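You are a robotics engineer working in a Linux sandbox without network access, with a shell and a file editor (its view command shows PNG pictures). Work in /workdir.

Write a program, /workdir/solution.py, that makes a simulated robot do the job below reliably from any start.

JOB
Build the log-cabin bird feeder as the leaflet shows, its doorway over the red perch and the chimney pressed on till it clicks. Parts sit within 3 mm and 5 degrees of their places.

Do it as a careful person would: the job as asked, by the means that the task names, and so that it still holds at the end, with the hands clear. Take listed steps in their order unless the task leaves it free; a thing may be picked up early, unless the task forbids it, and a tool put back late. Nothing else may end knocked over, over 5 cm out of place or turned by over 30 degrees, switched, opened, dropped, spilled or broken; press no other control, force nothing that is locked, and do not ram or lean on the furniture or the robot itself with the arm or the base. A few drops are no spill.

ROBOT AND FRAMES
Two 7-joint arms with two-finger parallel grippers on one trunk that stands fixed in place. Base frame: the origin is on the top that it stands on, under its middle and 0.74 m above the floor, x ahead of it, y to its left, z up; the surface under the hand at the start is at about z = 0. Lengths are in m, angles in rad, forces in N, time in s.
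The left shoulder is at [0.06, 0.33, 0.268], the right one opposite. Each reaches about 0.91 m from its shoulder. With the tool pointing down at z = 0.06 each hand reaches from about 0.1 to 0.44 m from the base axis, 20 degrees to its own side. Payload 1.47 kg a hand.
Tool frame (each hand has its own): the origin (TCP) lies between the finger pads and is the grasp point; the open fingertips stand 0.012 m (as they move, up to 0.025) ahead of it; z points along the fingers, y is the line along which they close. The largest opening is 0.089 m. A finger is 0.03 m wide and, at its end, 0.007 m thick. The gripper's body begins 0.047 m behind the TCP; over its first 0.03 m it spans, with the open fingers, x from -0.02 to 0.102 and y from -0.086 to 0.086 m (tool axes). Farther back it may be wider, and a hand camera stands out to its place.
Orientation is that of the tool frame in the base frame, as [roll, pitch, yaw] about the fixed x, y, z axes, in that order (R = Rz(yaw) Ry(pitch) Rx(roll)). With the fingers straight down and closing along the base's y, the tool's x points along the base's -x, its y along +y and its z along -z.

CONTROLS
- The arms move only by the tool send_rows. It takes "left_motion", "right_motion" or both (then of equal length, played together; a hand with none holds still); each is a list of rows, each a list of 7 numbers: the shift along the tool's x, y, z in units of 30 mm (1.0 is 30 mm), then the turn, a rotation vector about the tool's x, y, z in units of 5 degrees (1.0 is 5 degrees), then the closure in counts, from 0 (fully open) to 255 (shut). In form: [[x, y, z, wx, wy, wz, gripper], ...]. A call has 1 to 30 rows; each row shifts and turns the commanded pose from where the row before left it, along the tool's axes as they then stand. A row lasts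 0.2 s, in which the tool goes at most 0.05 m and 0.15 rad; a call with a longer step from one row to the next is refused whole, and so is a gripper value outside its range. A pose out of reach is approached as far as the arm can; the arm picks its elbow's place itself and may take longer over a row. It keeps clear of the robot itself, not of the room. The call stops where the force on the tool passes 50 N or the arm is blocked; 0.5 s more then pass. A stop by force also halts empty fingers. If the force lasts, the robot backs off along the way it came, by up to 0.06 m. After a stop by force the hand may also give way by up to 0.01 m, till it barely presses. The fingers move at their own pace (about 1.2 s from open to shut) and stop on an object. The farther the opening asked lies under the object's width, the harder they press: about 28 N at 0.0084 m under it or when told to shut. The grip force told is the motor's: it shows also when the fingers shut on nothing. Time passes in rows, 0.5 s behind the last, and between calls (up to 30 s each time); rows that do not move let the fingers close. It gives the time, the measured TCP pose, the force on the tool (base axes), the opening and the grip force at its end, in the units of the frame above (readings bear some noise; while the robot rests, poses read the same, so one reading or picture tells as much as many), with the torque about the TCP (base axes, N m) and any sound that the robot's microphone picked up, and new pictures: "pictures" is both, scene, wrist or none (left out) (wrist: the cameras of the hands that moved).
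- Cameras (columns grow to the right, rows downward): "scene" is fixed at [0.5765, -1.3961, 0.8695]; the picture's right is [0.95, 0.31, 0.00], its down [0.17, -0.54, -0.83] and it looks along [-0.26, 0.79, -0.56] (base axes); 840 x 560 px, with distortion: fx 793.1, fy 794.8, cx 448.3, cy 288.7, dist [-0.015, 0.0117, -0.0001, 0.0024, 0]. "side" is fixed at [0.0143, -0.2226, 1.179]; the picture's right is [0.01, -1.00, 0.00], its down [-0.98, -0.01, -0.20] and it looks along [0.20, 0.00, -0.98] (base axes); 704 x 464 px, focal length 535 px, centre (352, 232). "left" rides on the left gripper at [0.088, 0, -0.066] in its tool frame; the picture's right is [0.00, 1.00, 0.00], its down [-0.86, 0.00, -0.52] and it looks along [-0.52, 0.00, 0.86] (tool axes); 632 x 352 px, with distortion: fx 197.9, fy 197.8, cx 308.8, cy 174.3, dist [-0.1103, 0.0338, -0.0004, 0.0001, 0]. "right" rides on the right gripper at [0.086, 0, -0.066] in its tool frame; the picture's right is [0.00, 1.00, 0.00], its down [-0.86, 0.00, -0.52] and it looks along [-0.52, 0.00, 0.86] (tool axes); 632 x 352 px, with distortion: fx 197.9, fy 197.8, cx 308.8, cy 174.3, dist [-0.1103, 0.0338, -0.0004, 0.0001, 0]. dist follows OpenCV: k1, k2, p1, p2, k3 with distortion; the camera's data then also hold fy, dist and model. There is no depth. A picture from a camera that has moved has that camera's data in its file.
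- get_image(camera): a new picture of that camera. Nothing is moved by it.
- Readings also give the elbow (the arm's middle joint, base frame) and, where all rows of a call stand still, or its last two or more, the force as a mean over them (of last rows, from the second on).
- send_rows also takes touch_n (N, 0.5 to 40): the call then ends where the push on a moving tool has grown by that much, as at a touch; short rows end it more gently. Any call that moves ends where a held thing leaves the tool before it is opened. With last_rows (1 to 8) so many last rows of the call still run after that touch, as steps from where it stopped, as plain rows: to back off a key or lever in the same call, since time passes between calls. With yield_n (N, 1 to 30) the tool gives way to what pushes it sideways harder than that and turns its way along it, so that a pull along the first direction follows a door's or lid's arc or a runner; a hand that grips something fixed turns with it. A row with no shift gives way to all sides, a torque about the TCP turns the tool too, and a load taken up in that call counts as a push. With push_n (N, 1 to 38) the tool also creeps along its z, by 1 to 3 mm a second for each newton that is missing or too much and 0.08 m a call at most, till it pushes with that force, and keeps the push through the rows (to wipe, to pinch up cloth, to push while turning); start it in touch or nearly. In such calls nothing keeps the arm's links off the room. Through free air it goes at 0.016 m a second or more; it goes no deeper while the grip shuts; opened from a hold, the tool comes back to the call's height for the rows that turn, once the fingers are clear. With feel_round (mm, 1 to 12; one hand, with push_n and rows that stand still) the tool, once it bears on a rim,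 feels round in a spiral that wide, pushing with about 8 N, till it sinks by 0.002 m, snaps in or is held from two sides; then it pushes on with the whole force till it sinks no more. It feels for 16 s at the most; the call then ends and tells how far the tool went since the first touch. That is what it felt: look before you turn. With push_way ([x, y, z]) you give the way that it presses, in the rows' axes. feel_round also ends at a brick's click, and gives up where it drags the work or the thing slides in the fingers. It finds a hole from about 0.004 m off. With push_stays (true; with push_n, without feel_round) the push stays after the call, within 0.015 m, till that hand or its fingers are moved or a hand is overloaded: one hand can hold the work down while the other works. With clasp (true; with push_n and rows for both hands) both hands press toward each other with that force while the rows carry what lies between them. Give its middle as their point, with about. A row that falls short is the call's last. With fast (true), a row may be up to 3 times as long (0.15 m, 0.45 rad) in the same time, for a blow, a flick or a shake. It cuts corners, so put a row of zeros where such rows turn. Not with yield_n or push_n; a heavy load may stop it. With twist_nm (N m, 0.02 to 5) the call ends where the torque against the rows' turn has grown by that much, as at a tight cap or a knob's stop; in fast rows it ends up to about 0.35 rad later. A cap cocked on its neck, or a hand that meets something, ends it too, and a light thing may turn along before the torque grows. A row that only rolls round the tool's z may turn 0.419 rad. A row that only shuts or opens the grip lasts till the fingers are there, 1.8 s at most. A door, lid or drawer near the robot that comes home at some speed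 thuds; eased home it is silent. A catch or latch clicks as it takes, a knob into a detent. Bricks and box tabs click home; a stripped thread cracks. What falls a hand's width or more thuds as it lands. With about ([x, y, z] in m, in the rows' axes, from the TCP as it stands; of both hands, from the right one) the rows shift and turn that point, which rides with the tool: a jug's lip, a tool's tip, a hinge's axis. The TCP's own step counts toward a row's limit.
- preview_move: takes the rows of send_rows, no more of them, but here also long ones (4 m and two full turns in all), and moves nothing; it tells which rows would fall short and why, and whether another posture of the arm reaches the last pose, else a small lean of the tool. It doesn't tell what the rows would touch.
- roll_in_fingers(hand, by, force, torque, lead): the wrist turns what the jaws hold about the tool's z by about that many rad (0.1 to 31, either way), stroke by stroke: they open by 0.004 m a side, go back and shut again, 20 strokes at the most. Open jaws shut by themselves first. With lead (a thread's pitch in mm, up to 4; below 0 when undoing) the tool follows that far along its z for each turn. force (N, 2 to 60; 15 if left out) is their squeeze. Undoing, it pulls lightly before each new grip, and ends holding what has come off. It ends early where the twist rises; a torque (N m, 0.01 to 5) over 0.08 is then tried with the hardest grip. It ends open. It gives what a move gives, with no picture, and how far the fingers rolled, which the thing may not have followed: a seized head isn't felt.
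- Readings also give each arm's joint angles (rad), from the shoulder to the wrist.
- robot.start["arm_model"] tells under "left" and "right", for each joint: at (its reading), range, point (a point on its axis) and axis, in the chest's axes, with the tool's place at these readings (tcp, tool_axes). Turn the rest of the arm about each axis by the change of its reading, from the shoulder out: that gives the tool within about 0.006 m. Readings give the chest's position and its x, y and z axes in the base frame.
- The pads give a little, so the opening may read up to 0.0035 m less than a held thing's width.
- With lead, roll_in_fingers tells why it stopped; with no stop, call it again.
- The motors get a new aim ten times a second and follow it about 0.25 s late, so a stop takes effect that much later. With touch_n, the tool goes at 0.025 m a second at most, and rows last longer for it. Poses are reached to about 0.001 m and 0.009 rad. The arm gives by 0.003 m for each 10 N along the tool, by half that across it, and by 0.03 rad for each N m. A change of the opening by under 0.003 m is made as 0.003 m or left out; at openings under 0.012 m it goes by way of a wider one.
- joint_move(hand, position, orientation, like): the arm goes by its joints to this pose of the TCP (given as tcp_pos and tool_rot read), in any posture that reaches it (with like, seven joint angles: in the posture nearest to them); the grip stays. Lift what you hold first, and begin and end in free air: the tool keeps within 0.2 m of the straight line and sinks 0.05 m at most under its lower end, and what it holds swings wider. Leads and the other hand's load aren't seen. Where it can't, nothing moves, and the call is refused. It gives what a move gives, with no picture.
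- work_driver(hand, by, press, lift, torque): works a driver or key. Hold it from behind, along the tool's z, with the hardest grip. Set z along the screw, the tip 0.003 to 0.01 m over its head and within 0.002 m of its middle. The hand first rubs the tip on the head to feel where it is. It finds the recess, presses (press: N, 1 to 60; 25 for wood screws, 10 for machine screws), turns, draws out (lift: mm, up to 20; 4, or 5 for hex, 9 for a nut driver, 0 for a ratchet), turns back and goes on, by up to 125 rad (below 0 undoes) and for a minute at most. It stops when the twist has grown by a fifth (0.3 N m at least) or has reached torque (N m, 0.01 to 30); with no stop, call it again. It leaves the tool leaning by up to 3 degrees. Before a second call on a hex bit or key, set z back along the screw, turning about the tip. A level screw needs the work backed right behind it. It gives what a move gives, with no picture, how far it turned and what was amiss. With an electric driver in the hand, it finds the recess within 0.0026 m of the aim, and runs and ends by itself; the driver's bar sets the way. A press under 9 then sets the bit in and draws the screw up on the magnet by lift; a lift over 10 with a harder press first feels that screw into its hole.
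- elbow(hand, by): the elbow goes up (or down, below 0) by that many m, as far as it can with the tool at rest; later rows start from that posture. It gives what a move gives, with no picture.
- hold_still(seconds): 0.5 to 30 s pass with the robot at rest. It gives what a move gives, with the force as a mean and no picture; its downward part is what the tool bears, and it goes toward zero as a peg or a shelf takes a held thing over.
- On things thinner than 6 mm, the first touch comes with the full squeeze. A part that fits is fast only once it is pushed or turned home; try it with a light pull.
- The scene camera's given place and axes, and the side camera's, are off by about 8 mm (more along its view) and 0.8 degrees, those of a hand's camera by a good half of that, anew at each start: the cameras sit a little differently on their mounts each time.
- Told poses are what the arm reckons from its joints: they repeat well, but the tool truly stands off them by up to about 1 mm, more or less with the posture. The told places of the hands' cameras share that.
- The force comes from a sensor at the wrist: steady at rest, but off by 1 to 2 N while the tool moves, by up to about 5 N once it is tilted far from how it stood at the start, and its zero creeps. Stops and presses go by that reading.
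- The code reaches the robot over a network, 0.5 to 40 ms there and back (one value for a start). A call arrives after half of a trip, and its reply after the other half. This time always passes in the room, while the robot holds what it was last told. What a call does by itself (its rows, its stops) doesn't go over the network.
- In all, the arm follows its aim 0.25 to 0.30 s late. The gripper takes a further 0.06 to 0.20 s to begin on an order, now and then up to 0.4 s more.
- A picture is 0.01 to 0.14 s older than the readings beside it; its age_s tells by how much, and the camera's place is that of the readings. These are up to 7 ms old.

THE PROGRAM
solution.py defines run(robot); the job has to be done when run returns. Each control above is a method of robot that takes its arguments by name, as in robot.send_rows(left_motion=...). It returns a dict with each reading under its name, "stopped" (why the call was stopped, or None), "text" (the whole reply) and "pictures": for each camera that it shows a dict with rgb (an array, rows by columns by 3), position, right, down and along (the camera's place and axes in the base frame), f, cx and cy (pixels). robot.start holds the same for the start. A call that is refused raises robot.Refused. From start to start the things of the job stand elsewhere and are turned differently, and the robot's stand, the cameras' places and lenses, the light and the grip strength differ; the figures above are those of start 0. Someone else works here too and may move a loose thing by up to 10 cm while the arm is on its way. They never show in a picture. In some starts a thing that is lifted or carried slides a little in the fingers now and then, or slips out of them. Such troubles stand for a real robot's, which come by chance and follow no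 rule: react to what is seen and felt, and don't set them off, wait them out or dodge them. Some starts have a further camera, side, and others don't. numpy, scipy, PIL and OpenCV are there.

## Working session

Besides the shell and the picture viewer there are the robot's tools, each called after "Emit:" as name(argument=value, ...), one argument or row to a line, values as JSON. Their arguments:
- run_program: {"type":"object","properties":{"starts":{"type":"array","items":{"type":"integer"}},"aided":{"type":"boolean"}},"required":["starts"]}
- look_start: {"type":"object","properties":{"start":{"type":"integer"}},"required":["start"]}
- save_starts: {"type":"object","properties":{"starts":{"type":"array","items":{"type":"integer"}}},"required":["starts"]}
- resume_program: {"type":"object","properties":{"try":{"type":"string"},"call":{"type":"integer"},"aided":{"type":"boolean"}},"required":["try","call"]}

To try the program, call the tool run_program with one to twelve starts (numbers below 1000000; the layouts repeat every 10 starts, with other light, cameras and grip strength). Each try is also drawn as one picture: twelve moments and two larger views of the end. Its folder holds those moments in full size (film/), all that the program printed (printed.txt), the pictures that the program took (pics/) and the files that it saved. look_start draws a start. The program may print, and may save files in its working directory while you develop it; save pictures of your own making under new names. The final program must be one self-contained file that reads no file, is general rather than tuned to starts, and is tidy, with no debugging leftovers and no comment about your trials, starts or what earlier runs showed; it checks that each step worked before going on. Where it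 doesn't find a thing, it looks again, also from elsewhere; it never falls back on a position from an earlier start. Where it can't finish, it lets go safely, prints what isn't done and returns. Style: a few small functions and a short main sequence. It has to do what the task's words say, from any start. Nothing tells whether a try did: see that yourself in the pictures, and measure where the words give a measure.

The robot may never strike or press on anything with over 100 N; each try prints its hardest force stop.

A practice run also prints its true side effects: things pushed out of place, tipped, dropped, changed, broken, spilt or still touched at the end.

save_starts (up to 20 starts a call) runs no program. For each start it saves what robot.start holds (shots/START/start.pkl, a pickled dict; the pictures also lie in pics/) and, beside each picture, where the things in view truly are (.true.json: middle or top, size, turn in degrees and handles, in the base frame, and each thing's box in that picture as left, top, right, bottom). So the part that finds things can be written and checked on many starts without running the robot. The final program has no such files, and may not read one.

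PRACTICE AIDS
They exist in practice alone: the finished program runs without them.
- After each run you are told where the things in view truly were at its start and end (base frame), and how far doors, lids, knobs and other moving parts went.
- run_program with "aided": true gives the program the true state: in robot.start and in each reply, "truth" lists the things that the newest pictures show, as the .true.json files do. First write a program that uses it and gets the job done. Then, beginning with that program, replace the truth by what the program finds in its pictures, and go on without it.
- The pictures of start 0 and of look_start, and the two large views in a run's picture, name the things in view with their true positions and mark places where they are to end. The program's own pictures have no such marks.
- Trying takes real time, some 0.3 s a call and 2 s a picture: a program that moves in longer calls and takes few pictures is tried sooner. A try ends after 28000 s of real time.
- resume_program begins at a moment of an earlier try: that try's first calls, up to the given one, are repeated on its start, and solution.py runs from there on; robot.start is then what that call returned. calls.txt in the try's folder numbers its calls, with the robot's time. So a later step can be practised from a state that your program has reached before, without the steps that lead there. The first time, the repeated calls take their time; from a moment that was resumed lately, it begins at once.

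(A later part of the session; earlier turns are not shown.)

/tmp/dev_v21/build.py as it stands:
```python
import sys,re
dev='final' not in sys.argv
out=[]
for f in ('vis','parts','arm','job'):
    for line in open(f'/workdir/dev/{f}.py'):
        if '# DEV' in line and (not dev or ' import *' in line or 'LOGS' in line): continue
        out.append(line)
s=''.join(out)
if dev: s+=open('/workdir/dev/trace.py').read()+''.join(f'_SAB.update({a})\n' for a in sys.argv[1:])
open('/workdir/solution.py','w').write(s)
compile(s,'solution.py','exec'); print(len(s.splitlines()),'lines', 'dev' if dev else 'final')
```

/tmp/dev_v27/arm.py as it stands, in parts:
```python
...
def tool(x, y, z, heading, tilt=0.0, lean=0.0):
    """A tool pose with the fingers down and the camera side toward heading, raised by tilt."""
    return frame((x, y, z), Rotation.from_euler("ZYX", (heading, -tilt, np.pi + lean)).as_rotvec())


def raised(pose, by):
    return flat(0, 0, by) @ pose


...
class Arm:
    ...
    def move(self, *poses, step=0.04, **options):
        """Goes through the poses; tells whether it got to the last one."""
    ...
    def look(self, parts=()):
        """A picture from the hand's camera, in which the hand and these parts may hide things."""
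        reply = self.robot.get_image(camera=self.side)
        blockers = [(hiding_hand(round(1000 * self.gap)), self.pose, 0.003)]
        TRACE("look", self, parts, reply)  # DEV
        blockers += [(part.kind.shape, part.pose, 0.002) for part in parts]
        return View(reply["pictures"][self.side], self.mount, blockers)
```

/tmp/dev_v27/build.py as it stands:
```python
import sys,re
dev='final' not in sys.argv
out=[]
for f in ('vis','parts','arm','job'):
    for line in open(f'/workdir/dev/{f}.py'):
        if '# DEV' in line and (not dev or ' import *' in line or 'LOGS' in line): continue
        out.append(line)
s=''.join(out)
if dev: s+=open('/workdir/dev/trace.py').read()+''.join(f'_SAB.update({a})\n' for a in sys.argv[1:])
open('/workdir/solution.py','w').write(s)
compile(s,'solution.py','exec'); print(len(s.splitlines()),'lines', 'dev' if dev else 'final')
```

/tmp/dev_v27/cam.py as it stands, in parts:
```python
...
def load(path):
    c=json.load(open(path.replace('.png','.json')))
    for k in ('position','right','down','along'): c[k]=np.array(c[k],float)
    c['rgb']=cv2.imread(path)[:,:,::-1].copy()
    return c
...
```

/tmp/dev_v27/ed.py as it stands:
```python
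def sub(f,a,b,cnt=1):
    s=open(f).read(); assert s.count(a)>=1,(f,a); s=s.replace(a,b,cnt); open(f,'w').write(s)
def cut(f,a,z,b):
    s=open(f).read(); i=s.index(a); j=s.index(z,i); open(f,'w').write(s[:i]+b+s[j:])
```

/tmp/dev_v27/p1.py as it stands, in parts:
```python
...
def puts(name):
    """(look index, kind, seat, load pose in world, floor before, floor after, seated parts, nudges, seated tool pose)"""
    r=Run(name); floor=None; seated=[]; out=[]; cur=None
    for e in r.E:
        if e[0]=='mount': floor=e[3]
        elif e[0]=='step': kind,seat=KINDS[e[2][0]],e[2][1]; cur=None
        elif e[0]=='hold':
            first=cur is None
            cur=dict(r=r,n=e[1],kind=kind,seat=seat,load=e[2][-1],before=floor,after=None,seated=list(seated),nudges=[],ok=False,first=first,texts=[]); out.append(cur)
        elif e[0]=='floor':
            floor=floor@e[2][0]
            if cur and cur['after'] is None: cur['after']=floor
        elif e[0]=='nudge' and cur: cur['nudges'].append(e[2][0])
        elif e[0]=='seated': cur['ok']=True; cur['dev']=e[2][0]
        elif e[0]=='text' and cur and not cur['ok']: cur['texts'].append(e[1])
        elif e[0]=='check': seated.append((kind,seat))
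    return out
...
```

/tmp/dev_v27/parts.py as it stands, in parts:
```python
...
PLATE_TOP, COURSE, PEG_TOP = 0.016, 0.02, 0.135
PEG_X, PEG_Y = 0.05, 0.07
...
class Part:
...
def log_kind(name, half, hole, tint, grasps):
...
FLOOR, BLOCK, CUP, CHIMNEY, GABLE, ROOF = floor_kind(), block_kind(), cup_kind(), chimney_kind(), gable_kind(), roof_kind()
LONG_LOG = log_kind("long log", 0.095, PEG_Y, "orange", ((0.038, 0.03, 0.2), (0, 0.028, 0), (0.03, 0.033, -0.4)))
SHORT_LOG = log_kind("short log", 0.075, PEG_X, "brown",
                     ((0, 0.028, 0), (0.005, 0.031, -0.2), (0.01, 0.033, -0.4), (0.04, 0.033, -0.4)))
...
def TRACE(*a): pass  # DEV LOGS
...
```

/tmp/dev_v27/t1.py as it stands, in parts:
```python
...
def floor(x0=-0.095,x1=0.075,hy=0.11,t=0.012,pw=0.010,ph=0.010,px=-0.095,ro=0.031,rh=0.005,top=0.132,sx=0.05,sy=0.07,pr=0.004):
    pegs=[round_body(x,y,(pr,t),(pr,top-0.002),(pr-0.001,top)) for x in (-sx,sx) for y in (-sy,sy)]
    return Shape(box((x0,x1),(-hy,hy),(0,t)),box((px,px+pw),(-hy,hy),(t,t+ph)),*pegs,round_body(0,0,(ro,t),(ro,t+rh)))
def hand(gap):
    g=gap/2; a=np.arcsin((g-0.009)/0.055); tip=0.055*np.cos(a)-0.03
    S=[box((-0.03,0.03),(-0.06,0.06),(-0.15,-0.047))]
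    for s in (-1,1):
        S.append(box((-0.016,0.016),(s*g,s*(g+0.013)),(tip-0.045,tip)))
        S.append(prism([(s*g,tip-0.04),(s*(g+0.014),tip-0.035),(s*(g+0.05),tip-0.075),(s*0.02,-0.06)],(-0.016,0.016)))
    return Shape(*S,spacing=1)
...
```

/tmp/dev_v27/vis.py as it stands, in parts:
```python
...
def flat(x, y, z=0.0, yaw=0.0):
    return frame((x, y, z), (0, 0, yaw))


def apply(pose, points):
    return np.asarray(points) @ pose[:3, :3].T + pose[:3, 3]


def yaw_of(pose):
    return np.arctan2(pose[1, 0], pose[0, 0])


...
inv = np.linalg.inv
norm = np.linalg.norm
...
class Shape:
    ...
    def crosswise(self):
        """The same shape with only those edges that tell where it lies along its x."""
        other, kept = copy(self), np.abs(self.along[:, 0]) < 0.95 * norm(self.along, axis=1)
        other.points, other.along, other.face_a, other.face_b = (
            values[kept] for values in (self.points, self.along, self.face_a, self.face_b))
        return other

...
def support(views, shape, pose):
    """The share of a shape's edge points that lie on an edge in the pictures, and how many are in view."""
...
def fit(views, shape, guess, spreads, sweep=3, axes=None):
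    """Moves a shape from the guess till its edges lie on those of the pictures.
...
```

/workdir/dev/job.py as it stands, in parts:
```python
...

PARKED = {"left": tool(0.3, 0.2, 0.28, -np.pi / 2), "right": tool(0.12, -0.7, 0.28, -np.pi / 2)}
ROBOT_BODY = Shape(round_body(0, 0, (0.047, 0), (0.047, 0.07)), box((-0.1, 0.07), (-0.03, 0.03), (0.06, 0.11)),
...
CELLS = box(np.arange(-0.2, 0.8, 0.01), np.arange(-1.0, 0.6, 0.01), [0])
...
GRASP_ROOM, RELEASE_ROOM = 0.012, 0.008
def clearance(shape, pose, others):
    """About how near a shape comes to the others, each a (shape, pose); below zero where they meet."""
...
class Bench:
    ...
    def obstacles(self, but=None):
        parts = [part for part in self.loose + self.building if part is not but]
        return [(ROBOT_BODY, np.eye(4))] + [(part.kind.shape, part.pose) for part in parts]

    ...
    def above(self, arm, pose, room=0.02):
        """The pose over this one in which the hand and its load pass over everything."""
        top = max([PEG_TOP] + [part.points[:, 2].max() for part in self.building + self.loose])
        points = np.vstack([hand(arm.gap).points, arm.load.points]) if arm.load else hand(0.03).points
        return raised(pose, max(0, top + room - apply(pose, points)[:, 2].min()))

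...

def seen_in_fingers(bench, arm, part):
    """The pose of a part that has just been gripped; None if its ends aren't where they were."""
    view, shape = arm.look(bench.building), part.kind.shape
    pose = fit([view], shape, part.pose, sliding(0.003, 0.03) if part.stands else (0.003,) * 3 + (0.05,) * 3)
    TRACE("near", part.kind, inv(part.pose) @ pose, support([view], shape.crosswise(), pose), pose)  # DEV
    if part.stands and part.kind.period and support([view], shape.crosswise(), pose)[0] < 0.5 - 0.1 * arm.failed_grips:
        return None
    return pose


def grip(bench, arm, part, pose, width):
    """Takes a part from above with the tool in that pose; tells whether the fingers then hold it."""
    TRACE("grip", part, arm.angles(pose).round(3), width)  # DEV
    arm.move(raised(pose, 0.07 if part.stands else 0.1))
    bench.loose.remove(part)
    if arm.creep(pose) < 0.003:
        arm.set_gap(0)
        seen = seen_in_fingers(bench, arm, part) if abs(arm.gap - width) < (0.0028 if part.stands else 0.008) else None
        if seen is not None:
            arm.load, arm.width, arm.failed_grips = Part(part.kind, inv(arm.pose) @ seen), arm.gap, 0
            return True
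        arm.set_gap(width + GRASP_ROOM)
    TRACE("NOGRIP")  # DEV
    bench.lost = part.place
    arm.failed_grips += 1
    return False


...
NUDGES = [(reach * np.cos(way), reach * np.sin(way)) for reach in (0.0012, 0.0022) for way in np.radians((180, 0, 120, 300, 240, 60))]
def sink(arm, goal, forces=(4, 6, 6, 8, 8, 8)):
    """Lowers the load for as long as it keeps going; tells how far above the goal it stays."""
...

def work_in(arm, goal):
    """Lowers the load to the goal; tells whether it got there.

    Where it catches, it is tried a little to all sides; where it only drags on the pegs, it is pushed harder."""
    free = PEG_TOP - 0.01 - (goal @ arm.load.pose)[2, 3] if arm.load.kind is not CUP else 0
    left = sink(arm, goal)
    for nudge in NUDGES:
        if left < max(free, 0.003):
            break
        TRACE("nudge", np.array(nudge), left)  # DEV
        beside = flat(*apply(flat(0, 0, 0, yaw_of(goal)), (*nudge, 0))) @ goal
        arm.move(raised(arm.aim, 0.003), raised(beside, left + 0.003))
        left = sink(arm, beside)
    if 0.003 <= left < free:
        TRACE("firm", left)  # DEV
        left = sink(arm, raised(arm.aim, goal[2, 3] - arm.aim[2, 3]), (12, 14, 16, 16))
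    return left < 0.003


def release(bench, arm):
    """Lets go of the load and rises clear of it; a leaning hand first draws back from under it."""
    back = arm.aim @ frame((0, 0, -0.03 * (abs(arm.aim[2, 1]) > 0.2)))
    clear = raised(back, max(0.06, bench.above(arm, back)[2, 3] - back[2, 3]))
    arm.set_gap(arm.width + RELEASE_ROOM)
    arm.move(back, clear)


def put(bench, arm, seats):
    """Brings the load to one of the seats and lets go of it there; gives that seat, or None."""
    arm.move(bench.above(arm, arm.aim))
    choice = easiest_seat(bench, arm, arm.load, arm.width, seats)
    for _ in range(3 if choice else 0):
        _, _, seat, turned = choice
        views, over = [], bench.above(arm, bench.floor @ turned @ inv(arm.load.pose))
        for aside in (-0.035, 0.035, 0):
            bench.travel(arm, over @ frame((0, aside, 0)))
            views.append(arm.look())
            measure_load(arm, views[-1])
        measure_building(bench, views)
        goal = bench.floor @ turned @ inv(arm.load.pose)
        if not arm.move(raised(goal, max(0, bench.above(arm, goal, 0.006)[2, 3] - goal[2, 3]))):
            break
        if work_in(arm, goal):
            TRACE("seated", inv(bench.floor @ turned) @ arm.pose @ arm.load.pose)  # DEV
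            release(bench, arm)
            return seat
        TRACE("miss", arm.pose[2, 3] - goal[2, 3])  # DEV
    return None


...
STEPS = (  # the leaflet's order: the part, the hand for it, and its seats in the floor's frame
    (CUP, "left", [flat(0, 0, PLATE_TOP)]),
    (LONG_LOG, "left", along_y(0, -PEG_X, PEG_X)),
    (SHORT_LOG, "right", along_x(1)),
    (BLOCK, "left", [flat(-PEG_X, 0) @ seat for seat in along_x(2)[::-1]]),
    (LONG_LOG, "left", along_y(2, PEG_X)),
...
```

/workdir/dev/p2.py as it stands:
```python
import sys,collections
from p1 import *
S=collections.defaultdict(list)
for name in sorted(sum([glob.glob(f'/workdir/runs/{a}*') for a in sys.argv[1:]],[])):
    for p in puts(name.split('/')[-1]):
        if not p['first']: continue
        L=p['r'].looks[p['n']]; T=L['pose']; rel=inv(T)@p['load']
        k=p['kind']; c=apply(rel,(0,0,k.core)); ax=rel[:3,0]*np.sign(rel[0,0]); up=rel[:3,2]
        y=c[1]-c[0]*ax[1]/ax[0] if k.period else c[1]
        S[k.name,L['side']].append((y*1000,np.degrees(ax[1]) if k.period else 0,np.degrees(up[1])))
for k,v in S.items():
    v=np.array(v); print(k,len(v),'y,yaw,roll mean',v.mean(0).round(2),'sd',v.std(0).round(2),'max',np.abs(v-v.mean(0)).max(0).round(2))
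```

```bash
cd /workdir; sed -n 75,135p runs/028_start9/log.txt | cut -c1-260; cd dev;  python3 p2.py 027 028 02[0-2]
```

```text
step long log [-50.0, 0.0, 16.0] [0.0, 0.0, 90.0]
  preview [0.255, -0.298, 0.046, -1.57, 0.2, 0.0]  short: row 8, 9 (row 8: the arm would meet the other arm; short by 0.007 m and 0.175 rad; another posture of the arm reaches the last pose)
 grasp long log(326,-104,0,178) [ 0.364 -0.105  0.03  -0.042  0.2    0.   ]
  105.5 l n8  p[0.3651, -0.1052, 0.1822, -0.046, 0.199, 0.0006] F[-0.1, 0.3, 0.1] T[-0.05, -0.01, -0.01] gap 0.0585 0.0   off [1.1, -0.2, 0.4] [-0.0, -0.1, 0.2]
  106.9 l n1  p[0.365, -0.1052, 0.182, -0.046, 0.199, 0.0006] F[-0.3, 0.3, 0.1] T[-0.04, -0.04, -0.01] gap 0.0355 0.1  
  look#21 left
  seen [long log(327,-103,0,177)] n=15
 grip long log(327,-103,0,177) [ 0.365 -0.105  0.03  -0.048  0.2    0.   ] 0.0240
  109.3 l n3  p[0.3654, -0.1049, 0.0998, -0.044, 0.199, 0.0016] F[-0.3, 0.4, 0.0] T[-0.05, -0.05, -0.01] gap 0.0355 0.1   off [0.1, 0.1, 0.2] [0.1, -0.1, -0.2]
  112.7 l n14 {'touch_n': 4} p[0.3648, -0.1052, 0.03, -0.052, 0.201, 0.0004] F[-0.3, 0.2, 0.3] T[-0.03, -0.04, -0.01] gap 0.0355 0.0   off [-0.5, 0.4, -0.1] [-0.0, 0.1, 0.3]
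  113.9 l n1  p[0.3648, -0.1051, 0.0299, -0.052, 0.2, 0.0004] F[-0.6, 0.3, 0.2] T[-0.04, -0.07, 0.0] gap 0.0245 27.8  
  look#22 left
 near long log [0.2, 2.8, 0.0] [0.0, 0.0, 1.5] [0.8696 46] [327.1, -105.8, 0.0] [0.0, 0.0, 178.8]
  115.5 l n4  p[0.3659, -0.1045, 0.1856, -0.054, 0.2, 0.0004] F[0.0, 0.6, -0.5] T[-0.08, -0.02, -0.02] gap 0.0245 28.4   off [0.8, -0.5, -0.3] [-0.0, -0.0, 0.3]
  119.3 l n16  p[0.2915, -0.2986, 0.1856, -1.6, 0.204, 0.0016] F[-0.1, 0.2, -0.4] T[-0.04, -0.01, -0.01] gap 0.0245 28.2   off [0.3, -0.1, -0.4] [0.1, 0.2, -0.0]
  look#23 left
 wide long log [-0.4, 0.1, -0.5] [0.6, 1.0, -0.0] [0.7229 83]
 hold long log [0.1, 0.0, -0.1] [0.1, 0.1, 0.1] [0.7561 82] [290.0, -260.9, 155.5] [-0.3, 0.3, 90.2]
  120.8 l n4  p[0.2478, -0.2969, 0.1854, -1.599, 0.195, -0.0026] F[-0.1, 0.1, -0.4] T[-0.02, -0.03, 0.0] gap 0.0245 27.8   off [-0.2, -26.3, -0.3] [-0.2, -0.3, -0.1]
  look#24 left
 wide long log [-0.1, 0.1, 1.0] [0.4, -0.2, 0.2] [0.7317 82]
 hold long log [0.0, -0.2, -0.0] [0.0, 0.1, 0.1] [0.6951 82] [246.3, -258.9, 155.6] [0.3, 0.1, 90.3]
  122.1 l n3  p[0.2567, -0.2981, 0.1853, -1.599, 0.204, 0.0016] F[0.0, 0.4, -0.3] T[-0.07, -0.01, 0.0] gap 0.0245 28.0   off [0.7, -0.3, -0.1] [0.1, 0.2, -0.1]
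  look#25 left
 wide long log [-0.0, 0.4, 1.2] [0.3, -0.6, 0.1] [0.7317 82]
 hold long log [-0.1, 0.2, 0.0] [0.0, -0.0, -0.0] [0.7195 82] [255.1, -260.4, 155.2] [-0.3, 0.4, 90.3]
 floor [0.4, -0.0, 0.0] [0.0, 0.0, -0.2] [0.8162 0]
  123.3 l n1  p[0.2565, -0.2974, 0.171, -1.608, 0.203, 0.0016] F[-0.1, 0.4, -0.2] T[-0.07, -0.02, 0.0] gap 0.0245 27.9   off [-0.1, 0.1, 0.0] [-0.1, 0.4, 0.1]
  125.2 l n26 {'touch_n': 4} p[0.2569, -0.2975, 0.1473, -1.604, 0.201, -0.0006] F[-0.7, 0.4, 1.5] T[-0.17, -0.01, 0.02] gap 0.0245 28.0 stopped in row 7 (left hand): TOUCH' 
  126.3 l n22 {'touch_n': 6} p[0.257, -0.2975, 0.1473, -1.604, 0.201, -0.0006] F[-0.6, 0.5, 0.8] T[-0.19, -0.02, 0.01] gap 0.0245 27.6 stopped in row 3 (left hand): TOUCH' 
 firm 0.1014
  127.5 l n22 {'touch_n': 12} p[0.257, -0.2975, 0.1472, -1.604, 0.202, -0.0006] F[-0.8, 1.1, 0.9] T[-0.21, -0.02, 0.04] gap 0.0245 28.0 stopped in row 3 (left hand): TOUCH' 
  128.8 l n22 {'touch_n': 14} p[0.257, -0.2976, 0.147, -1.604, 0.202, -0.0006] F[-0.7, 1.4, 0.3] T[-0.24, -0.01, 0.03] gap 0.0245 28.0 stopped in row 4 (left hand): TOUCH' 
 miss 0.1011
  130.2 l n3  p[0.2916, -0.2987, 0.1853, -1.609, 0.202, 0.0016] F[-1.1, 0.5, -4.7] T[-0.25, 0.22, 0.13] gap 0.0245 27.8   off [0.0, -0.0, -0.2] [-0.1, 0.3, 0.1]
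  look#26 left
 wide long log [0.6, 0.8, 5.3] [0.3, -3.9, 0.1] [0.6543 81]
 hold long log [-0.3, -0.0, 0.2] [-0.1, -0.2, -0.4] [0.5854 82] [290.4, -261.3, 155.4] [-0.1, 0.1, 89.3]
  131.4 l n4  p[0.2479, -0.2968, 0.1849, -1.606, 0.199, 0.0036] F[-0.1, 0.1, -4.6] T[-0.18, -0.02, -0.02] gap 0.0245 28.7   off [-0.4, -26.3, 0.1] [0.1, 0.1, -0.0]
  look#27 left
 wide long log [0.8, 0.1, 2.4] [0.2, -2.3, 0.3] [0.7284 81]
 hold long log [0.1, -0.3, 0.1] [0.0, -0.3, 0.0] [0.6585 82] [246.9, -259.2, 155.3] [0.2, -0.3, 89.6]
  132.7 l n3  p[0.2569, -0.2983, 0.1845, -1.605, 0.194, 0.0016] F[-0.3, 0.2, -5.1] T[-0.18, 0.03, 0.02] gap 0.0245 27.7   off [0.7, -0.3, 0.7] [-0.0, -0.2, -0.1]
  look#28 left
 wide long log [0.6, 0.6, 5.2] [0.2, -3.1, 0.5] [0.6750 80]
 hold long log [0.3, -0.3, 0.1] [-0.0, -0.2, -0.1] [0.6173 81] [256.1, -260.3, 155.2] [0.6, -0.6, 89.6]
 floor [-16.2, -2.3, 0.0] [0.0, 0.0, 8.8] [0.1622 1]
 floor [-0.9, 1.5, 0.0] [0.0, 0.0, -11.5] [0.1288 0]
 floor [-3.0, 1.8, 0.0] [0.0, 0.0, 14.8] [0.2193 0]
 floor [-31.9, -0.8, 0.0] [0.0, 0.0, -1.3] [0.1549 0]
 floor [-2.6, -30.7, 0.0] [0.0, 0.0, -0.1] [0.1331 0]
 floor [-3.0, 29.9, 0.0] [0.0, 0.0, -0.7] [0.1437 0]
 floor [17.4, 11.9, 0.0] [0.0, 0.0, 2.7] [0.0923 1]
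 floor [-31.8, 1.7, 0.0] [0.0, 0.0, -11.0] [0.1744 0]
 floor [-28.6, -5.0, 0.0] [0.0, 0.0, 11.7] [0.3059 0]
 floor [-2.2, -35.1, 0.0] [0.0, 0.0, -11.2] [0.1393 0]
 floor [-6.0, -33.2, 0.0] [0.0, 0.0, 14.6] [0.1704 0]
 floor [-8.4, 17.8, 0.0] [0.0, 0.0, -7.7] [0.1738 1]
 floor [-10.0, 3.8, 0.0] [0.0, 0.0, 24.1] [0.1784 1]
 floor [23.1, 13.5, 0.0] [0.0, 0.0, -11.3] [0.0871 1]
 floor [18.6, 11.1, 0.0] [0.0, 0.0, 19.8] [0.1234 1]Traceback (most recent call last):
  File "/workdir/dev/p2.py", line 5, in <module>
    for p in puts(name.split('/')[-1]):
             ~~~~^^^^^^^^^^^^^^^^^^^^^
  File "/workdir/dev/p1.py", line 9, in puts
    elif e[0]=='step': kind,seat=KINDS[e[2][0]],e[2][1]; cur=None
                                 ~~~~~^^^^^^^^^
KeyError: 'TOSS'
```

```bash
cd /workdir/dev; sed -i "s/    r=Run(name); floor=None; seated=\[\]; out=\[\]; cur=None/    r=Run(name); floor=None; seated=[]; out=[]; cur=None\n    if any(e[0]=='step' and e[2][0]=='TOSS' for e in r.E): return []/" p1.py; python3 p2.py 027 028_start5 028_start7; echo; python3 p2.py 015 016 017 018 019 020 021 2>&1 | tail -12; cat load.py; cat puts.py
```

```text
('seed cup', 'left') 4 y,yaw,roll mean [ 0.19  0.   -0.02] sd [0.09 0.   0.15] max [0.13 0.   0.25]
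('long log', 'left') 21 y,yaw,roll mean [ 0.23 -0.01 -0.05] sd [0.28 0.17 0.12] max [0.6  0.56 0.31]
('short log', 'right') 16 y,yaw,roll mean [ 0.29  0.12 -0.03] sd [0.17 0.15 0.17] max [0.34 0.33 0.34]
('door block', 'left') 8 y,yaw,roll mean [ 0.15  0.   -0.02] sd [0.22 0.   0.14] max [0.35 0.   0.36]
('gable', 'right') 8 y,yaw,roll mean [1.48 0.13 7.23] sd [ 3.51  0.31 18.92] max [ 9.25  0.62 50.06]
('roof', 'right') 4 y,yaw,roll mean [ 0.24  0.04 -0.03] sd [0.1  0.09 0.1 ] max [0.15 0.15 0.14]
('chimney', 'left') 4 y,yaw,roll mean [0.03 0.   0.11] sd [0.27 0.   0.06] max [0.46 0.   0.1 ]

('seed cup', 'left') 12 y,yaw,roll mean [ 0.45  0.   -0.24] sd [0.33 0.   0.81] max [0.53 0.   2.65]
('long log', 'left') 56 y,yaw,roll mean [ 0.49  0.07 -0.01] sd [0.22 0.16 0.16] max [0.64 0.35 0.39]
('short log', 'right') 44 y,yaw,roll mean [ 0.31  0.14 -0.04] sd [0.27 0.13 0.16] max [0.63 0.3  0.33]
('door block', 'left') 22 y,yaw,roll mean [0.46 0.   0.03] sd [0.25 0.   0.15] max [0.42 0.   0.34]
('gable', 'right') 20 y,yaw,roll mean [ 0.31  0.04 -0.01] sd [0.26 0.26 0.1 ] max [0.66 0.66 0.32]
('roof', 'right') 10 y,yaw,roll mean [ 0.32 -0.    0.03] sd [0.54 0.18 0.29] max [0.96 0.34 0.49]
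('chimney', 'left') 10 y,yaw,roll mean [ 0.53  0.   -0.02] sd [0.28 0.   0.14] max [0.44 0.   0.26]
from dbg import *
from job import *
import pickle,glob,json
KINDS={k.name:k for k in LOOSE_KINDS+(FLOOR,)}
class Run:
    def __init__(s,name):
        s.d=glob.glob(f'/workdir/runs/{name}*')[0]; s.E=pickle.load(open(s.d+'/events.pkl','rb'))
        s.looks=[e[1] for e in s.E if e[0]=='look']
        s.files=[f for f in sorted(glob.glob(s.d+'/pics/*.png'),key=lambda f:int(f.split('/')[-1].split('_')[0])) if '/000_' not in f]
        s.files=s.files[-len(s.looks):]
        s.mount={e[1]:e[2] for e in s.E if e[0]=='mount'}; s.floor={e[1]:e[3] for e in s.E if e[0]=='mount'}
    def pic(s,n):
        p=json.load(open(s.files[n][:-3]+'json')); p['rgb']=cv2.imread(s.files[n])[:,:,::-1]; return p
    def view(s,n,parts=True):
        L=s.looks[n]
        b=[(hiding_hand(round(L['gap']*1000)),L['pose'],0.003)]+([(KINDS[k].shape,P,0.002) for k,P in L['parts']] if parts else [])
        return View(s.pic(n),s.mount.get(L['side'],np.eye(4)),b)
    def ev(s,tag): return [e[1:] for e in s.E if e[0]==tag]
def mm(P): return f"{np.round(P[:3,3]*1000,1).tolist()} {np.round(np.degrees(turn_of(P)),1).tolist()}"
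import sys,glob,re,collections,numpy as np
S=collections.defaultdict(list)
for pat in sys.argv[1:]:
  for f in sorted(glob.glob(f'/workdir/runs/{pat}*/log.txt')):
    for blk in re.split(r'^step ',open(f).read(),flags=re.M)[1:]:
        name=blk.split('\n')[0]; name=re.sub(r'\] \[.*','',name).replace('.0','')
        if ' hold ' not in blk: continue
        put=blk[blk.index(' hold '):]
        fl=re.findall(r' floor \[(.*?)\] \[(.*?)\]',put)
        first=put.split(' seated')[0]
        se=re.search(r' seated \[(.*?)\]',put)
        S[name].append(dict(f=f.split('/')[-2],n=put.count(' nudge'),firm=put.count(' firm'),miss=put.count(' miss'),t=len(re.findall("'touch_n': 6",first)),d=eval(fl[0][0])[:2] if fl else (0,0),s=eval(se.group(1))[:2] if se else (np.nan,np.nan)))
for k,v in S.items():
    print(f"{k:28s} N{len(v):3d} second-push {sum(x['t']>0 for x in v):2d} nudged {sum(x['n']>0 for x in v):2d} ({sum(x['n'] for x in v):2d}) firm {sum(x['firm'] for x in v)} miss {sum(x['miss'] for x in v)} dfloor {np.mean([x['d'] for x in v],0).round(1)} sd {np.std([x['d'] for x in v],0).round(1)} seated {np.nanmean([x['s'] for x in v],0).round(1)} sd {np.nanstd([x['s'] for x in v],0).round(1)}")
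```

```bash
cd /workdir/dev; cat > c1.py <<'E'
from job import *
class B(Bench):
    def __init__(s): s.floor=flat(0.305,-0.26); s.loose=[]; s.seated=[]; s.clear=np.ones(len(CELLS),bool)
b=B()
for kind,side,seats in STEPS:
    for seat in seats:
        if kind is LONG_LOG:
            print(kind.name, seat[:3,3])
            for g in ((0,0.028,0),(0,0.03,0.2),(0,0.031,0.3),(0.015,0.031,0.3),(0.03,0.031,0.3),(0.035,0.031,0.3),(0.04,0.031,0.3),(0.038,0.03,0.2),(0.035,0.032,0.35),(0.04,0.033,0.4)):
                grasp=tool(g[0],0,g[1],0,g[2]); pose=b.floor@seat@flat(0,0,0,np.pi)@grasp
                gap=kind.width+RELEASE_ROOM
                room=min(clearance(hand(gap),raised(pose,by),b.obstacles()) for by in (0,0.02,0.04,0.06))
                w=apply(pose,(0,0,-0.247))
                low=apply(grasp,hand(kind.width).points)[:,2].min()
                print('   ',g,'room %.1f'%(room*1000),'wrist-other %.3f'%norm(w[:2]-(0.06,-0.33)),'low %.1f'%(low*1000), round(yaw_of(pose),2))
        b.seated.append(Part(kind,seat))
E
python3 c1.py
```

```text
long log [-0.05   0.     0.016]
    (0, 0.028, 0) room -3.2 wrist-other 0.207 low 3.1 -1.57
    (0, 0.03, 0.2) room -5.2 wrist-other 0.228 low 2.4 -1.57
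    (0, 0.031, 0.3) room -10.3 wrist-other 0.242 low 2.5 -1.57
    (0.015, 0.031, 0.3) room -3.0 wrist-other 0.233 low 2.5 -1.57
    (0.03, 0.031, 0.3) room -1.9 wrist-other 0.225 low 2.5 -1.57
    (0.035, 0.031, 0.3) room -1.1 wrist-other 0.223 low 2.5 -1.57
    (0.04, 0.031, 0.3) room 0.5 wrist-other 0.221 low 2.5 -1.57
    (0.038, 0.03, 0.2) room 1.3 wrist-other 0.211 low 2.4 -1.57
    (0.035, 0.032, 0.35) room -1.4 wrist-other 0.229 low 3.1 -1.57
    (0.04, 0.033, 0.4) room 0.7 wrist-other 0.232 low 3.8 -1.57
long log [0.05  0.    0.016]
    (0, 0.028, 0) room -3.2 wrist-other 0.303 low 3.1 -1.57
    (0, 0.03, 0.2) room -5.2 wrist-other 0.318 low 2.4 -1.57
    (0, 0.031, 0.3) room -10.3 wrist-other 0.328 low 2.5 -1.57
    (0.015, 0.031, 0.3) room -3.0 wrist-other 0.322 low 2.5 -1.57
    (0.03, 0.031, 0.3) room -1.9 wrist-other 0.316 low 2.5 -1.57
    (0.035, 0.031, 0.3) room -1.1 wrist-other 0.314 low 2.5 -1.57
    (0.04, 0.031, 0.3) room 0.5 wrist-other 0.312 low 2.5 -1.57
    (0.038, 0.03, 0.2) room 1.3 wrist-other 0.306 low 2.4 -1.57
    (0.035, 0.032, 0.35) room -1.4 wrist-other 0.318 low 3.1 -1.57
    (0.04, 0.033, 0.4) room 0.7 wrist-other 0.321 low 3.8 -1.57
long log [0.05  0.    0.056]
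    (0, 0.028, 0) room 3.4 wrist-other 0.303 low 3.1 -1.57
    (0, 0.03, 0.2) room 4.4 wrist-other 0.318 low 2.4 -1.57
    (0, 0.031, 0.3) room 4.0 wrist-other 0.328 low 2.5 -1.57
    (0.015, 0.031, 0.3) room 4.6 wrist-other 0.322 low 2.5 -1.57
    (0.03, 0.031, 0.3) room 8.5 wrist-other 0.316 low 2.5 -1.57
    (0.035, 0.031, 0.3) room 10.6 wrist-other 0.314 low 2.5 -1.57
    (0.04, 0.031, 0.3) room 11.3 wrist-other 0.312 low 2.5 -1.57
    (0.038, 0.03, 0.2) room 9.4 wrist-other 0.306 low 2.4 -1.57
    (0.035, 0.032, 0.35) room 11.0 wrist-other 0.318 low 3.1 -1.57
    (0.04, 0.033, 0.4) room 11.9 wrist-other 0.321 low 3.8 -1.57
long log [-0.05   0.     0.096]
    (0, 0.028, 0) room 40.6 wrist-other 0.207 low 3.1 -1.57
    (0, 0.03, 0.2) room 31.9 wrist-other 0.228 low 2.4 -1.57
    (0, 0.031, 0.3) room 28.8 wrist-other 0.242 low 2.5 -1.57
    (0.015, 0.031, 0.3) room 20.0 wrist-other 0.233 low 2.5 -1.57
    (0.03, 0.031, 0.3) room 12.7 wrist-other 0.225 low 2.5 -1.57
    (0.035, 0.031, 0.3) room 11.9 wrist-other 0.223 low 2.5 -1.57
    (0.04, 0.031, 0.3) room 11.3 wrist-other 0.221 low 2.5 -1.57
    (0.038, 0.03, 0.2) room 9.4 wrist-other 0.211 low 2.4 -1.57
    (0.035, 0.032, 0.35) room 11.9 wrist-other 0.229 low 3.1 -1.57
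    (0.04, 0.033, 0.4) room 11.9 wrist-other 0.232 low 3.8 -1.57
long log [0.05  0.    0.096]
    (0, 0.028, 0) room 23.4 wrist-other 0.303 low 3.1 -1.57
    (0, 0.03, 0.2) room 19.3 wrist-other 0.318 low 2.4 -1.57
    (0, 0.031, 0.3) room 18.9 wrist-other 0.328 low 2.5 -1.57
    (0.015, 0.031, 0.3) room 19.1 wrist-other 0.322 low 2.5 -1.57
    (0.03, 0.031, 0.3) room 12.7 wrist-other 0.316 low 2.5 -1.57
    (0.035, 0.031, 0.3) room 11.9 wrist-other 0.314 low 2.5 -1.57
    (0.04, 0.031, 0.3) room 11.3 wrist-other 0.312 low 2.5 -1.57
    (0.038, 0.03, 0.2) room 9.4 wrist-other 0.306 low 2.4 -1.57
    (0.035, 0.032, 0.35) room 11.9 wrist-other 0.318 low 3.1 -1.57
    (0.04, 0.033, 0.4) room 11.9 wrist-other 0.321 low 3.8 -1.57
```

```bash
cd /workdir/dev; python3 - <<'E'
from ed import *
cut('job.py','def seen_in_fingers','def grip(','''def seen_in_fingers(bench, arm, part):
    """The pose of a part that has just been gripped; None if its ends aren't where they were."""
    view, shape = arm.look(bench.building), part.kind.shape
    if not part.stands:
        return fit([view], shape, part.pose, (0.003,) * 3 + (0.05,) * 3)
    jaws = flat(*arm.pose[:2, 3], 0, yaw_of(arm.pose))  # they have centred the part and turned it square
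    pose = fit([view], shape, jaws @ flat((inv(jaws) @ part.pose)[0, 3], 0), (0.003, 0, 0, 0, 0, 0))
    TRACE("near", part.kind, (inv(part.pose) @ pose)[:2, 3].round(4), support([view], shape.crosswise(), pose), pose)  # DEV
    in_place = not part.kind.period or support([view], shape.crosswise(), pose)[0] > 0.5 - 0.1 * arm.failed_grips
    return pose if in_place else None


''')
sub('job.py','"right": tool(0.12, -0.7, 0.28, -np.pi / 2)}','"right": tool(0.42, -0.62, 0.3, -1.0)}')
sub('parts.py','''LONG_LOG = log_kind("long log", 0.095, PEG_Y, "orange", ((0.038, 0.03, 0.2), (0, 0.028, 0), (0.03, 0.033, -0.4)))''',
'''LONG_LOG = log_kind("long log", 0.095, PEG_Y, "orange",
                    ((0, 0.03, 0.2), (0.04, 0.031, 0.3), (0.04, 0.032, 0.4), (0, 0.028, 0), (0.03, 0.033, -0.4)))''')
cut('job.py','def work_in','def release(','''def work_in(arm, goal):
    """Lowers the load to the goal; tells whether it got there, or at least well onto its pegs.

    Where it catches, it is tried a little to all sides; where it only drags on the pegs, it is pushed harder."""
    threaded = max(0.003, PEG_TOP - 0.01 - (goal @ arm.load.pose)[2, 3] if arm.load.kind is not CUP else 0)
    left = sink(arm, goal)
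    for nudge in NUDGES:
        if left < threaded:
            break
        TRACE("nudge", np.array(nudge), left)  # DEV
        beside = flat(*apply(flat(0, 0, 0, yaw_of(goal)), (*nudge, 0))) @ goal
        arm.move(raised(arm.aim, 0.003), raised(beside, left + 0.003))
        left = sink(arm, beside)
    if 0.003 <= left < threaded:
        TRACE("firm", left)  # DEV
        left = sink(arm, raised(arm.aim, goal[2, 3] - arm.aim[2, 3]), (12, 14, 16, 16))
    return left < threaded


''')
sub('job.py','''        TRACE("miss", arm.pose[2, 3] - goal[2, 3])  # DEV
''','''        TRACE("miss", arm.pose[2, 3] - goal[2, 3])  # DEV
        arm.move(bench.above(arm, arm.aim), step=0.01)
''')
E
cd ..; python3 dev/build.py
```

```text
1588 lines dev
```

Emit:
run_program(
  starts=[9,30,31,32],
)

```text
start 9: the program ran to its end; ended at 713 s after 457 calls; force stops 0; side effects: none; picture: runs/031_start9/film.png
truly, at the start (base frame, m): long log middle [0.327, -0.104, 0.01], turned -3.0 degrees; long log middle [0.29, -0.043, 0.01], turned 3.0 degrees; long log middle [0.272, 0.016, 0.01], turned -1.0 degrees; long log middle [0.249, 0.067, 0.01], turned -1.0 degrees; long log middle [0.298, 0.115, 0.01], turned 1.0 degrees; short log middle [0.156, -0.488, 0.01], turned -62.0 degrees; short log middle [0.251, -0.472, 0.01], turned -105.0 degrees; short log middle [0.176, -0.678, 0.01], turned -66.0 degrees; short log middle [0.252, -0.654, 0.01], turned -92.0 degrees; door block middle [0.086, 0.093, 0.01], turned -114.0 degrees; feeder gable middle [0.367, -0.653, 0.035], turned -91.0 degrees; door block middle [0.237, 0.191, 0.01], turned -85.0 degrees; feeder gable middle [0.451, -0.708, 0.035], turned -80.0 degrees; seed cup middle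 [0.44, 0.09, 0.02], turned -83.0 degrees; feeder roof middle [0.391, -0.513, 0.047], turned -89.0 degrees; feeder chimney middle [0.501, 0.192, 0.02], turned 167.0 degrees
truly, at the end (base frame, m): long log middle [0.256, -0.26, 0.026], turned -90.0 degrees; long log middle [0.356, -0.261, 0.026], turned -90.0 degrees; long log middle [0.356, -0.262, 0.066], turned -91.0 degrees; long log middle [0.356, -0.262, 0.106], turned -90.0 degrees; long log middle [0.256, -0.261, 0.106], turned -90.0 degrees; short log middle [0.306, -0.331, 0.086], turned -1.0 degrees; short log middle [0.307, -0.19, 0.046], turned 0.0 degrees; short log middle [0.307, -0.191, 0.086], turned 0.0 degrees; short log middle [0.306, -0.331, 0.046], turned 0.0 degrees; door block middle [0.256, -0.331, 0.066], turned -82.0 degrees; feeder gable middle [0.306, -0.331, 0.151], turned -90.0 degrees; door block middle [0.257, -0.19, 0.066], turned -90.0 degrees; feeder gable middle [0.307, -0.19, 0.151], turned -90.0 degrees; seed cup middle [0.306, -0.261, 0.036], turned -105.0 degrees; feeder roof middle [0.306, -0.261, 0.172], turned -90.0 degrees; feeder chimney middle [0.306, -0.261, 0.226], turned 166.0 degrees
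cpu 122 looks 123

start 30: the program ran to its end; ended at 670 s after 431 calls; force stops 0; side effects: none; picture: runs/031_start30/film.png
truly, at the start (base frame, m): long log middle [0.25, -0.108, 0.01], turned 5.0 degrees; long log middle [0.273, -0.049, 0.01], turned -2.0 degrees; long log middle [0.251, 0.007, 0.01], turned -2.0 degrees; long log middle [0.273, 0.059, 0.01], turned 6.0 degrees; long log middle [0.27, 0.124, 0.01], turned 2.0 degrees; short log middle [0.166, -0.48, 0.01], turned -108.0 degrees; short log middle [0.244, -0.483, 0.01], turned -83.0 degrees; short log middle [0.158, -0.65, 0.01], turned -101.0 degrees; short log middle [0.233, -0.679, 0.01], turned -92.0 degrees; door block middle [0.199, 0.208, 0.01], turned -84.0 degrees; feeder gable middle [0.382, -0.661, 0.035], turned -90.0 degrees; door block middle [0.256, 0.221, 0.01], turned -97.0 degrees; feeder gable middle [0.46, -0.722, 0.035], turned -75.0 degrees; seed cup middle [0.331, 0.218, 0.02], turned -71.0 degrees; feeder roof middle [0.379, -0.496, 0.047], turned -88.0 degrees; feeder chimney middle [0.498, 0.172, 0.02], turned -170.0 degrees
truly, at the end (base frame, m): long log middle [0.255, -0.26, 0.026], turned -90.0 degrees; long log middle [0.355, -0.261, 0.026], turned -90.0 degrees; long log middle [0.355, -0.261, 0.066], turned -90.0 degrees; long log middle [0.255, -0.261, 0.106], turned -90.0 degrees; long log middle [0.356, -0.26, 0.106], turned -90.0 degrees; short log middle [0.306, -0.331, 0.086], turned 0.0 degrees; short log middle [0.306, -0.19, 0.046], turned 0.0 degrees; short log middle [0.306, -0.33, 0.046], turned 0.0 degrees; short log middle [0.305, -0.19, 0.086], turned 0.0 degrees; door block middle [0.256, -0.191, 0.066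], turned -90.0 degrees; feeder gable middle [0.306, -0.19, 0.151], turned -90.0 degrees; door block middle [0.255, -0.331, 0.066], turned -89.0 degrees; feeder gable middle [0.306, -0.331, 0.151], turned -90.0 degrees; seed cup middle [0.304, -0.261, 0.036], turned -49.0 degrees; feeder roof middle [0.306, -0.26, 0.172], turned -90.0 degrees; feeder chimney middle [0.306, -0.26, 0.226], turned -173.0 degrees
cpu 92 looks 116

start 31: the program ran to its end; ended at 648 s after 428 calls; force stops 0; side effects: none; picture: runs/031_start31/film.png
truly, at the start (base frame, m): long log middle [0.315, -0.096, 0.01], turned 0.0 degrees; long log middle [0.294, -0.041, 0.01], turned -2.0 degrees; long log middle [0.209, 0.006, 0.01], turned 1.0 degrees; long log middle [0.276, 0.063, 0.01], turned 7.0 degrees; long log middle [0.277, 0.131, 0.01], turned -1.0 degrees; short log middle [0.175, -0.457, 0.01], turned -91.0 degrees; short log middle [0.26, -0.482, 0.01], turned -90.0 degrees; short log middle [0.083, -0.563, 0.01], turned -122.0 degrees; short log middle [0.181, -0.676, 0.01], turned -99.0 degrees; door block middle [0.104, 0.132, 0.01], turned -87.0 degrees; feeder gable middle [0.386, -0.651, 0.035], turned -88.0 degrees; door block middle [0.281, 0.214, 0.01], turned -106.0 degrees; feeder gable middle [0.392, -0.721, 0.035], turned -99.0 degrees; seed cup middle [0.436, 0.099, 0.02], turned -102.0 degrees; feeder roof middle [0.387, -0.499, 0.047], turned -87.0 degrees; feeder chimney middle [0.348, 0.184, 0.02], turned -170.0 degrees
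truly, at the end (base frame, m): long log middle [0.255, -0.261, 0.026], turned -90.0 degrees; long log middle [0.355, -0.26, 0.026], turned -90.0 degrees; long log middle [0.355, -0.261, 0.066], turned -90.0 degrees; long log middle [0.254, -0.261, 0.106], turned -90.0 degrees; long log middle [0.354, -0.261, 0.106], turned -90.0 degrees; short log middle [0.305, -0.331, 0.086], turned 0.0 degrees; short log middle [0.306, -0.191, 0.046], turned 0.0 degrees; short log middle [0.305, -0.331, 0.046], turned 180.0 degrees; short log middle [0.305, -0.19, 0.086], turned 0.0 degrees; door block middle [0.254, -0.331, 0.066], turned -91.0 degrees; feeder gable middle [0.305, -0.19, 0.151], turned -90.0 degrees; door block middle [0.255, -0.19, 0.066], turned -107.0 degrees; feeder gable middle [0.305, -0.331, 0.151], turned -90.0 degrees; seed cup middle [0.304, -0.26, 0.036], turned -81.0 degrees; feeder roof middle [0.305, -0.261, 0.172], turned -90.0 degrees; feeder chimney middle [0.305, -0.261, 0.226], turned -173.0 degrees
cpu 102 looks 117

start 32: the program ran to its end; ended at 921 s after 533 calls; force stops 0; side effects: none; picture: runs/031_start32/film.png
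truly, at the start (base frame, m): long log middle [0.29, -0.112, 0.01], turned -6.0 degrees; long log middle [0.288, -0.053, 0.01], turned 4.0 degrees; long log middle [0.259, 0.009, 0.01], turned 1.0 degrees; long log middle [0.272, 0.063, 0.01], turned -2.0 degrees; long log middle [0.282, 0.115, 0.01], turned 0.0 degrees; short log middle [0.141, -0.458, 0.01], turned -116.0 degrees; short log middle [0.233, -0.487, 0.01], turned -86.0 degrees; short log middle [0.104, -0.665, 0.01], turned -104.0 degrees; short log middle [0.229, -0.689, 0.01], turned -63.0 degrees; door block middle [0.073, 0.153, 0.01], turned -59.0 degrees; feeder gable middle [0.377, -0.653, 0.035], turned -88.0 degrees; door block middle [0.241, 0.21, 0.01], turned -88.0 degrees; feeder gable middle [0.396, -0.732, 0.035], turned -69.0 degrees; seed cup middle [0.329, 0.175, 0.02], turned -103.0 degrees; feeder roof middle [0.393, -0.503, 0.047], turned -96.0 degrees; feeder chimney middle [0.51, 0.052, 0.02], turned -156.0 degrees
truly, at the end (base frame, m): long log middle [0.355, -0.261, 0.026], turned -90.0 degrees; long log middle [0.255, -0.26, 0.026], turned -90.0 degrees; long log middle [0.355, -0.261, 0.066], turned -90.0 degrees; long log middle [0.255, -0.261, 0.106], turned -90.0 degrees; long log middle [0.356, -0.261, 0.106], turned -90.0 degrees; short log middle [0.304, -0.331, 0.086], turned 0.0 degrees; short log middle [0.306, -0.19, 0.046], turned 0.0 degrees; short log middle [0.306, -0.19, 0.086], turned 0.0 degrees; short log middle [0.305, -0.33, 0.046], turned 0.0 degrees; door block middle [0.256, -0.19, 0.066], turned -45.0 degrees; feeder gable middle [0.305, -0.19, 0.151], turned -90.0 degrees; door block middle [0.255, -0.331, 0.066], turned -90.0 degrees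; feeder gable middle [0.305, -0.331, 0.151], turned -90.0 degrees; seed cup middle [0.305, -0.261, 0.036], turned -59.0 degrees; feeder roof middle [0.305, -0.261, 0.172], turned -90.0 degrees; feeder chimney middle [0.305, -0.261, 0.226], turned -157.0 degrees
cpu 221 looks 145
```

```bash
cd /workdir; python3 dev/puts.py 031; for s in 9 30 31 32; do echo == $s; grep -E "DROPPED|search|found|setdown|miss|firm|stroke|MOVED|cramped|OTHER|UNWIND|NOGRIP|SLID|rror|preview|heard" runs/031_start$s/log.txt | cut -c1-170 | sed -E 's/ p\[.*gap / gap /'; done
```

```text
seed cup [0, 0, 16           N  4 second-push  1 nudged  0 ( 0) firm 0 miss 0 dfloor [-0.1  0.2] sd [0.1 0.5] seated [ 0.5 -0.2] sd [0.2 0.3]
long log [-50, 0, 16         N  4 second-push  0 nudged  0 ( 0) firm 0 miss 0 dfloor [ 0.4 -0.6] sd [0.2 0.1] seated [-0.4  0.2] sd [0.4 0.7]
long log [50, 0, 16          N  4 second-push  0 nudged  0 ( 0) firm 0 miss 0 dfloor [0.4 0. ] sd [0.4 0.1] seated [-0.   0.5] sd [0.6 0.4]
short log [0, 70, 36         N  4 second-push  0 nudged  0 ( 0) firm 0 miss 0 dfloor [0.  0.2] sd [0.4 0.4] seated [0.4 0.2] sd [0.3 0.3]
short log [0, -70, 36        N  4 second-push  0 nudged  0 ( 0) firm 0 miss 0 dfloor [-0.  -0.4] sd [0.3 0.1] seated [ 0.6 -0. ] sd [0.1 0.1]
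door block [-50, -70, 56     N  4 second-push  0 nudged  0 ( 0) firm 0 miss 0 dfloor [-0.3  0.1] sd [0.5 0.4] seated [ 0.1 -0.5] sd [0.3 0.2]
door block [-50, 70, 56      N  4 second-push  0 nudged  0 ( 0) firm 0 miss 0 dfloor [-0.3  0.6] sd [0.2 0.4] seated [0.1 0.3] sd [0.2 0.2]
long log [50, 0, 56          N  4 second-push  1 nudged  0 ( 0) firm 0 miss 0 dfloor [ 0.  -0.1] sd [0.2 0.3] seated [ 0.  -0.2] sd [0.5 0.2]
short log [0, 70, 76         N  4 second-push  1 nudged  1 ( 1) firm 0 miss 0 dfloor [0.2 0.2] sd [0.4 0.7] seated [0.1 0.2] sd [0.4 0.2]
short log [0, -70, 76        N  4 second-push  1 nudged  0 ( 0) firm 0 miss 0 dfloor [-0.2 -0.4] sd [0.3 0.2] seated [ 0. -0.] sd [0.4 0.3]
long log [-50, 0, 96         N  4 second-push  1 nudged  0 ( 0) firm 0 miss 0 dfloor [-0.4  0. ] sd [0.3 0.7] seated [ 0.4 -0. ] sd [0.3 0.5]
long log [50, 0, 96          N  4 second-push  1 nudged  0 ( 0) firm 0 miss 0 dfloor [0.2 0.2] sd [0.2 0.3] seated [ 0.4 -0. ] sd [0.4 0.3]
gable [0, 70, 116            N  4 second-push  1 nudged  1 ( 1) firm 0 miss 0 dfloor [0.5 0.2] sd [0.2 0.6] seated [-0.   0.3] sd [0.6 0.3]
gable [0, -70, 116           N  4 second-push  0 nudged  0 ( 0) firm 0 miss 0 dfloor [-0.1 -0.8] sd [0.3 0.1] seated [ 0.3 -0.1] sd [0.2 0.3]
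roof [0, 0, 126              N  4 second-push  0 nudged  0 ( 0) firm 0 miss 0 dfloor [-0.4  0. ] sd [0.3 0.2] seated [-0.5  0.1] sd [0.1 0.5]
chimney [0, 0, 205.6         N  4 second-push  3 nudged  0 ( 0) firm 0 miss 0 dfloor [-0.1  0. ] sd [0.3 0.4] seated [ 0.1 -0.2] sd [0.4 0.2]
== 9
  149.7 l n18  gap 0.0 20.1 stopped in row 7 (left hand): the held thing left the
 DROPPED 
 search long log [0.352, -0.133] views 4
 found long log [306.0, -85.7, 0.0] [0.0, 0.0, 161.4] 0.0000 [0.7594 715]
 NOGRIP 
 search gable [0.452, -0.708] views 4
 found gable [451.7, -708.5, 0.0] [-0.0, -0.0, -171.3] 0.0000 [0.9689 610]
 cramped [-1.5220 1.0870 2.4360 2.4570 -0.6180 1.6370 -0.3770]
  671.2 l n0 UNWIND [-0.047, -0.754, 0.34, 2.278, 0.234, 1.592, -1.365] gap 0.0
  708.3 l n10 {'push_n': 12} gap 0.0 21.9  ['heard: snap']
== 30
 SLID 
 NOGRIP 
 search long log [0.25, -0.107] views 4
 found long log [172.3, -115.1, 0.0] [0.0, 0.0, 4.4] 0.0000 [0.8839 672]
 cramped [2.6510 0.6410 -1.8480 2.0490 0.6300 1.3390 1.7160]
  178.8 l n0 UNWIND [0.044, -0.737, 0.288, 2.281, 0.192, 1.578, -1.306] gap 0.036
 SLID 
 cramped [-1.5590 1.0490 2.4490 2.4490 -0.5880 1.6160 -0.4070]
  471.0 l n0 UNWIND [0.047, -0.74, 0.286, 2.283, 0.19, 1.574, -1.307] gap 0.0323
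 cramped [-1.1000 -0.6930 2.0730 1.6200 0.7920 1.0790 -0.7940]
  506.3 l n0 UNWIND [0.045, -0.733, 0.286, 2.278, 0.19, 1.58, -1.311] gap 0.032
  665.6 l n10 {'push_n': 12} gap 0.0 22.3  ['heard: snap']
== 31
 SLID 
 SLID 
 DROPPED 
 search roof [0.387, -0.5] views 4
 found roof [393.1, -489.1, 0.0] [0.0, 0.0, 88.6] 0.0000 [0.8261 1484]
 SLID 
  643.6 l n10 {'push_n': 22} gap 0.0 22.0  ['heard: snap']
== 32
 SLID 
 NOGRIP 
 search long log [0.288, -0.053] views 4
 found long log [287.1, -52.7, 0.0] [0.0, 0.0, 4.4] 0.0000 [0.7900 738]
 NOGRIP 
 search short log [0.231, -0.487] views 4
 found short log [229.5, -487.5, 0.0] [0.0, 0.0, 92.8] 0.0000 [0.8382 655]
 NOGRIP 
 search long log [0.259, 0.009] views 4
 found long log [257.9, 8.5, 0.0] [-0.0, -0.0, -179.2] 0.0000 [0.8089 738]
 NOGRIP 
 search short log [0.103, -0.666] views 4
 found short log [102.1, -665.5, 0.0] [0.0, 0.0, 75.2] 0.0000 [0.8636 660]
 NOGRIP 
 search short log [0.14, -0.457] views 2
 found short log [140.8, -458.3, 0.0] [0.0, 0.0, 63.8] 0.0000 [0.9085 328]
 NOGRIP 
 search long log [0.272, 0.063] views 4
 found long log [271.7, 62.2, 0.0] [0.0, 0.0, -1.7] 0.0000 [0.8406 734]
 SLID 
  916.2 l n10 {'push_n': 12} gap 0.0 20.6  ['heard: snap']
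```

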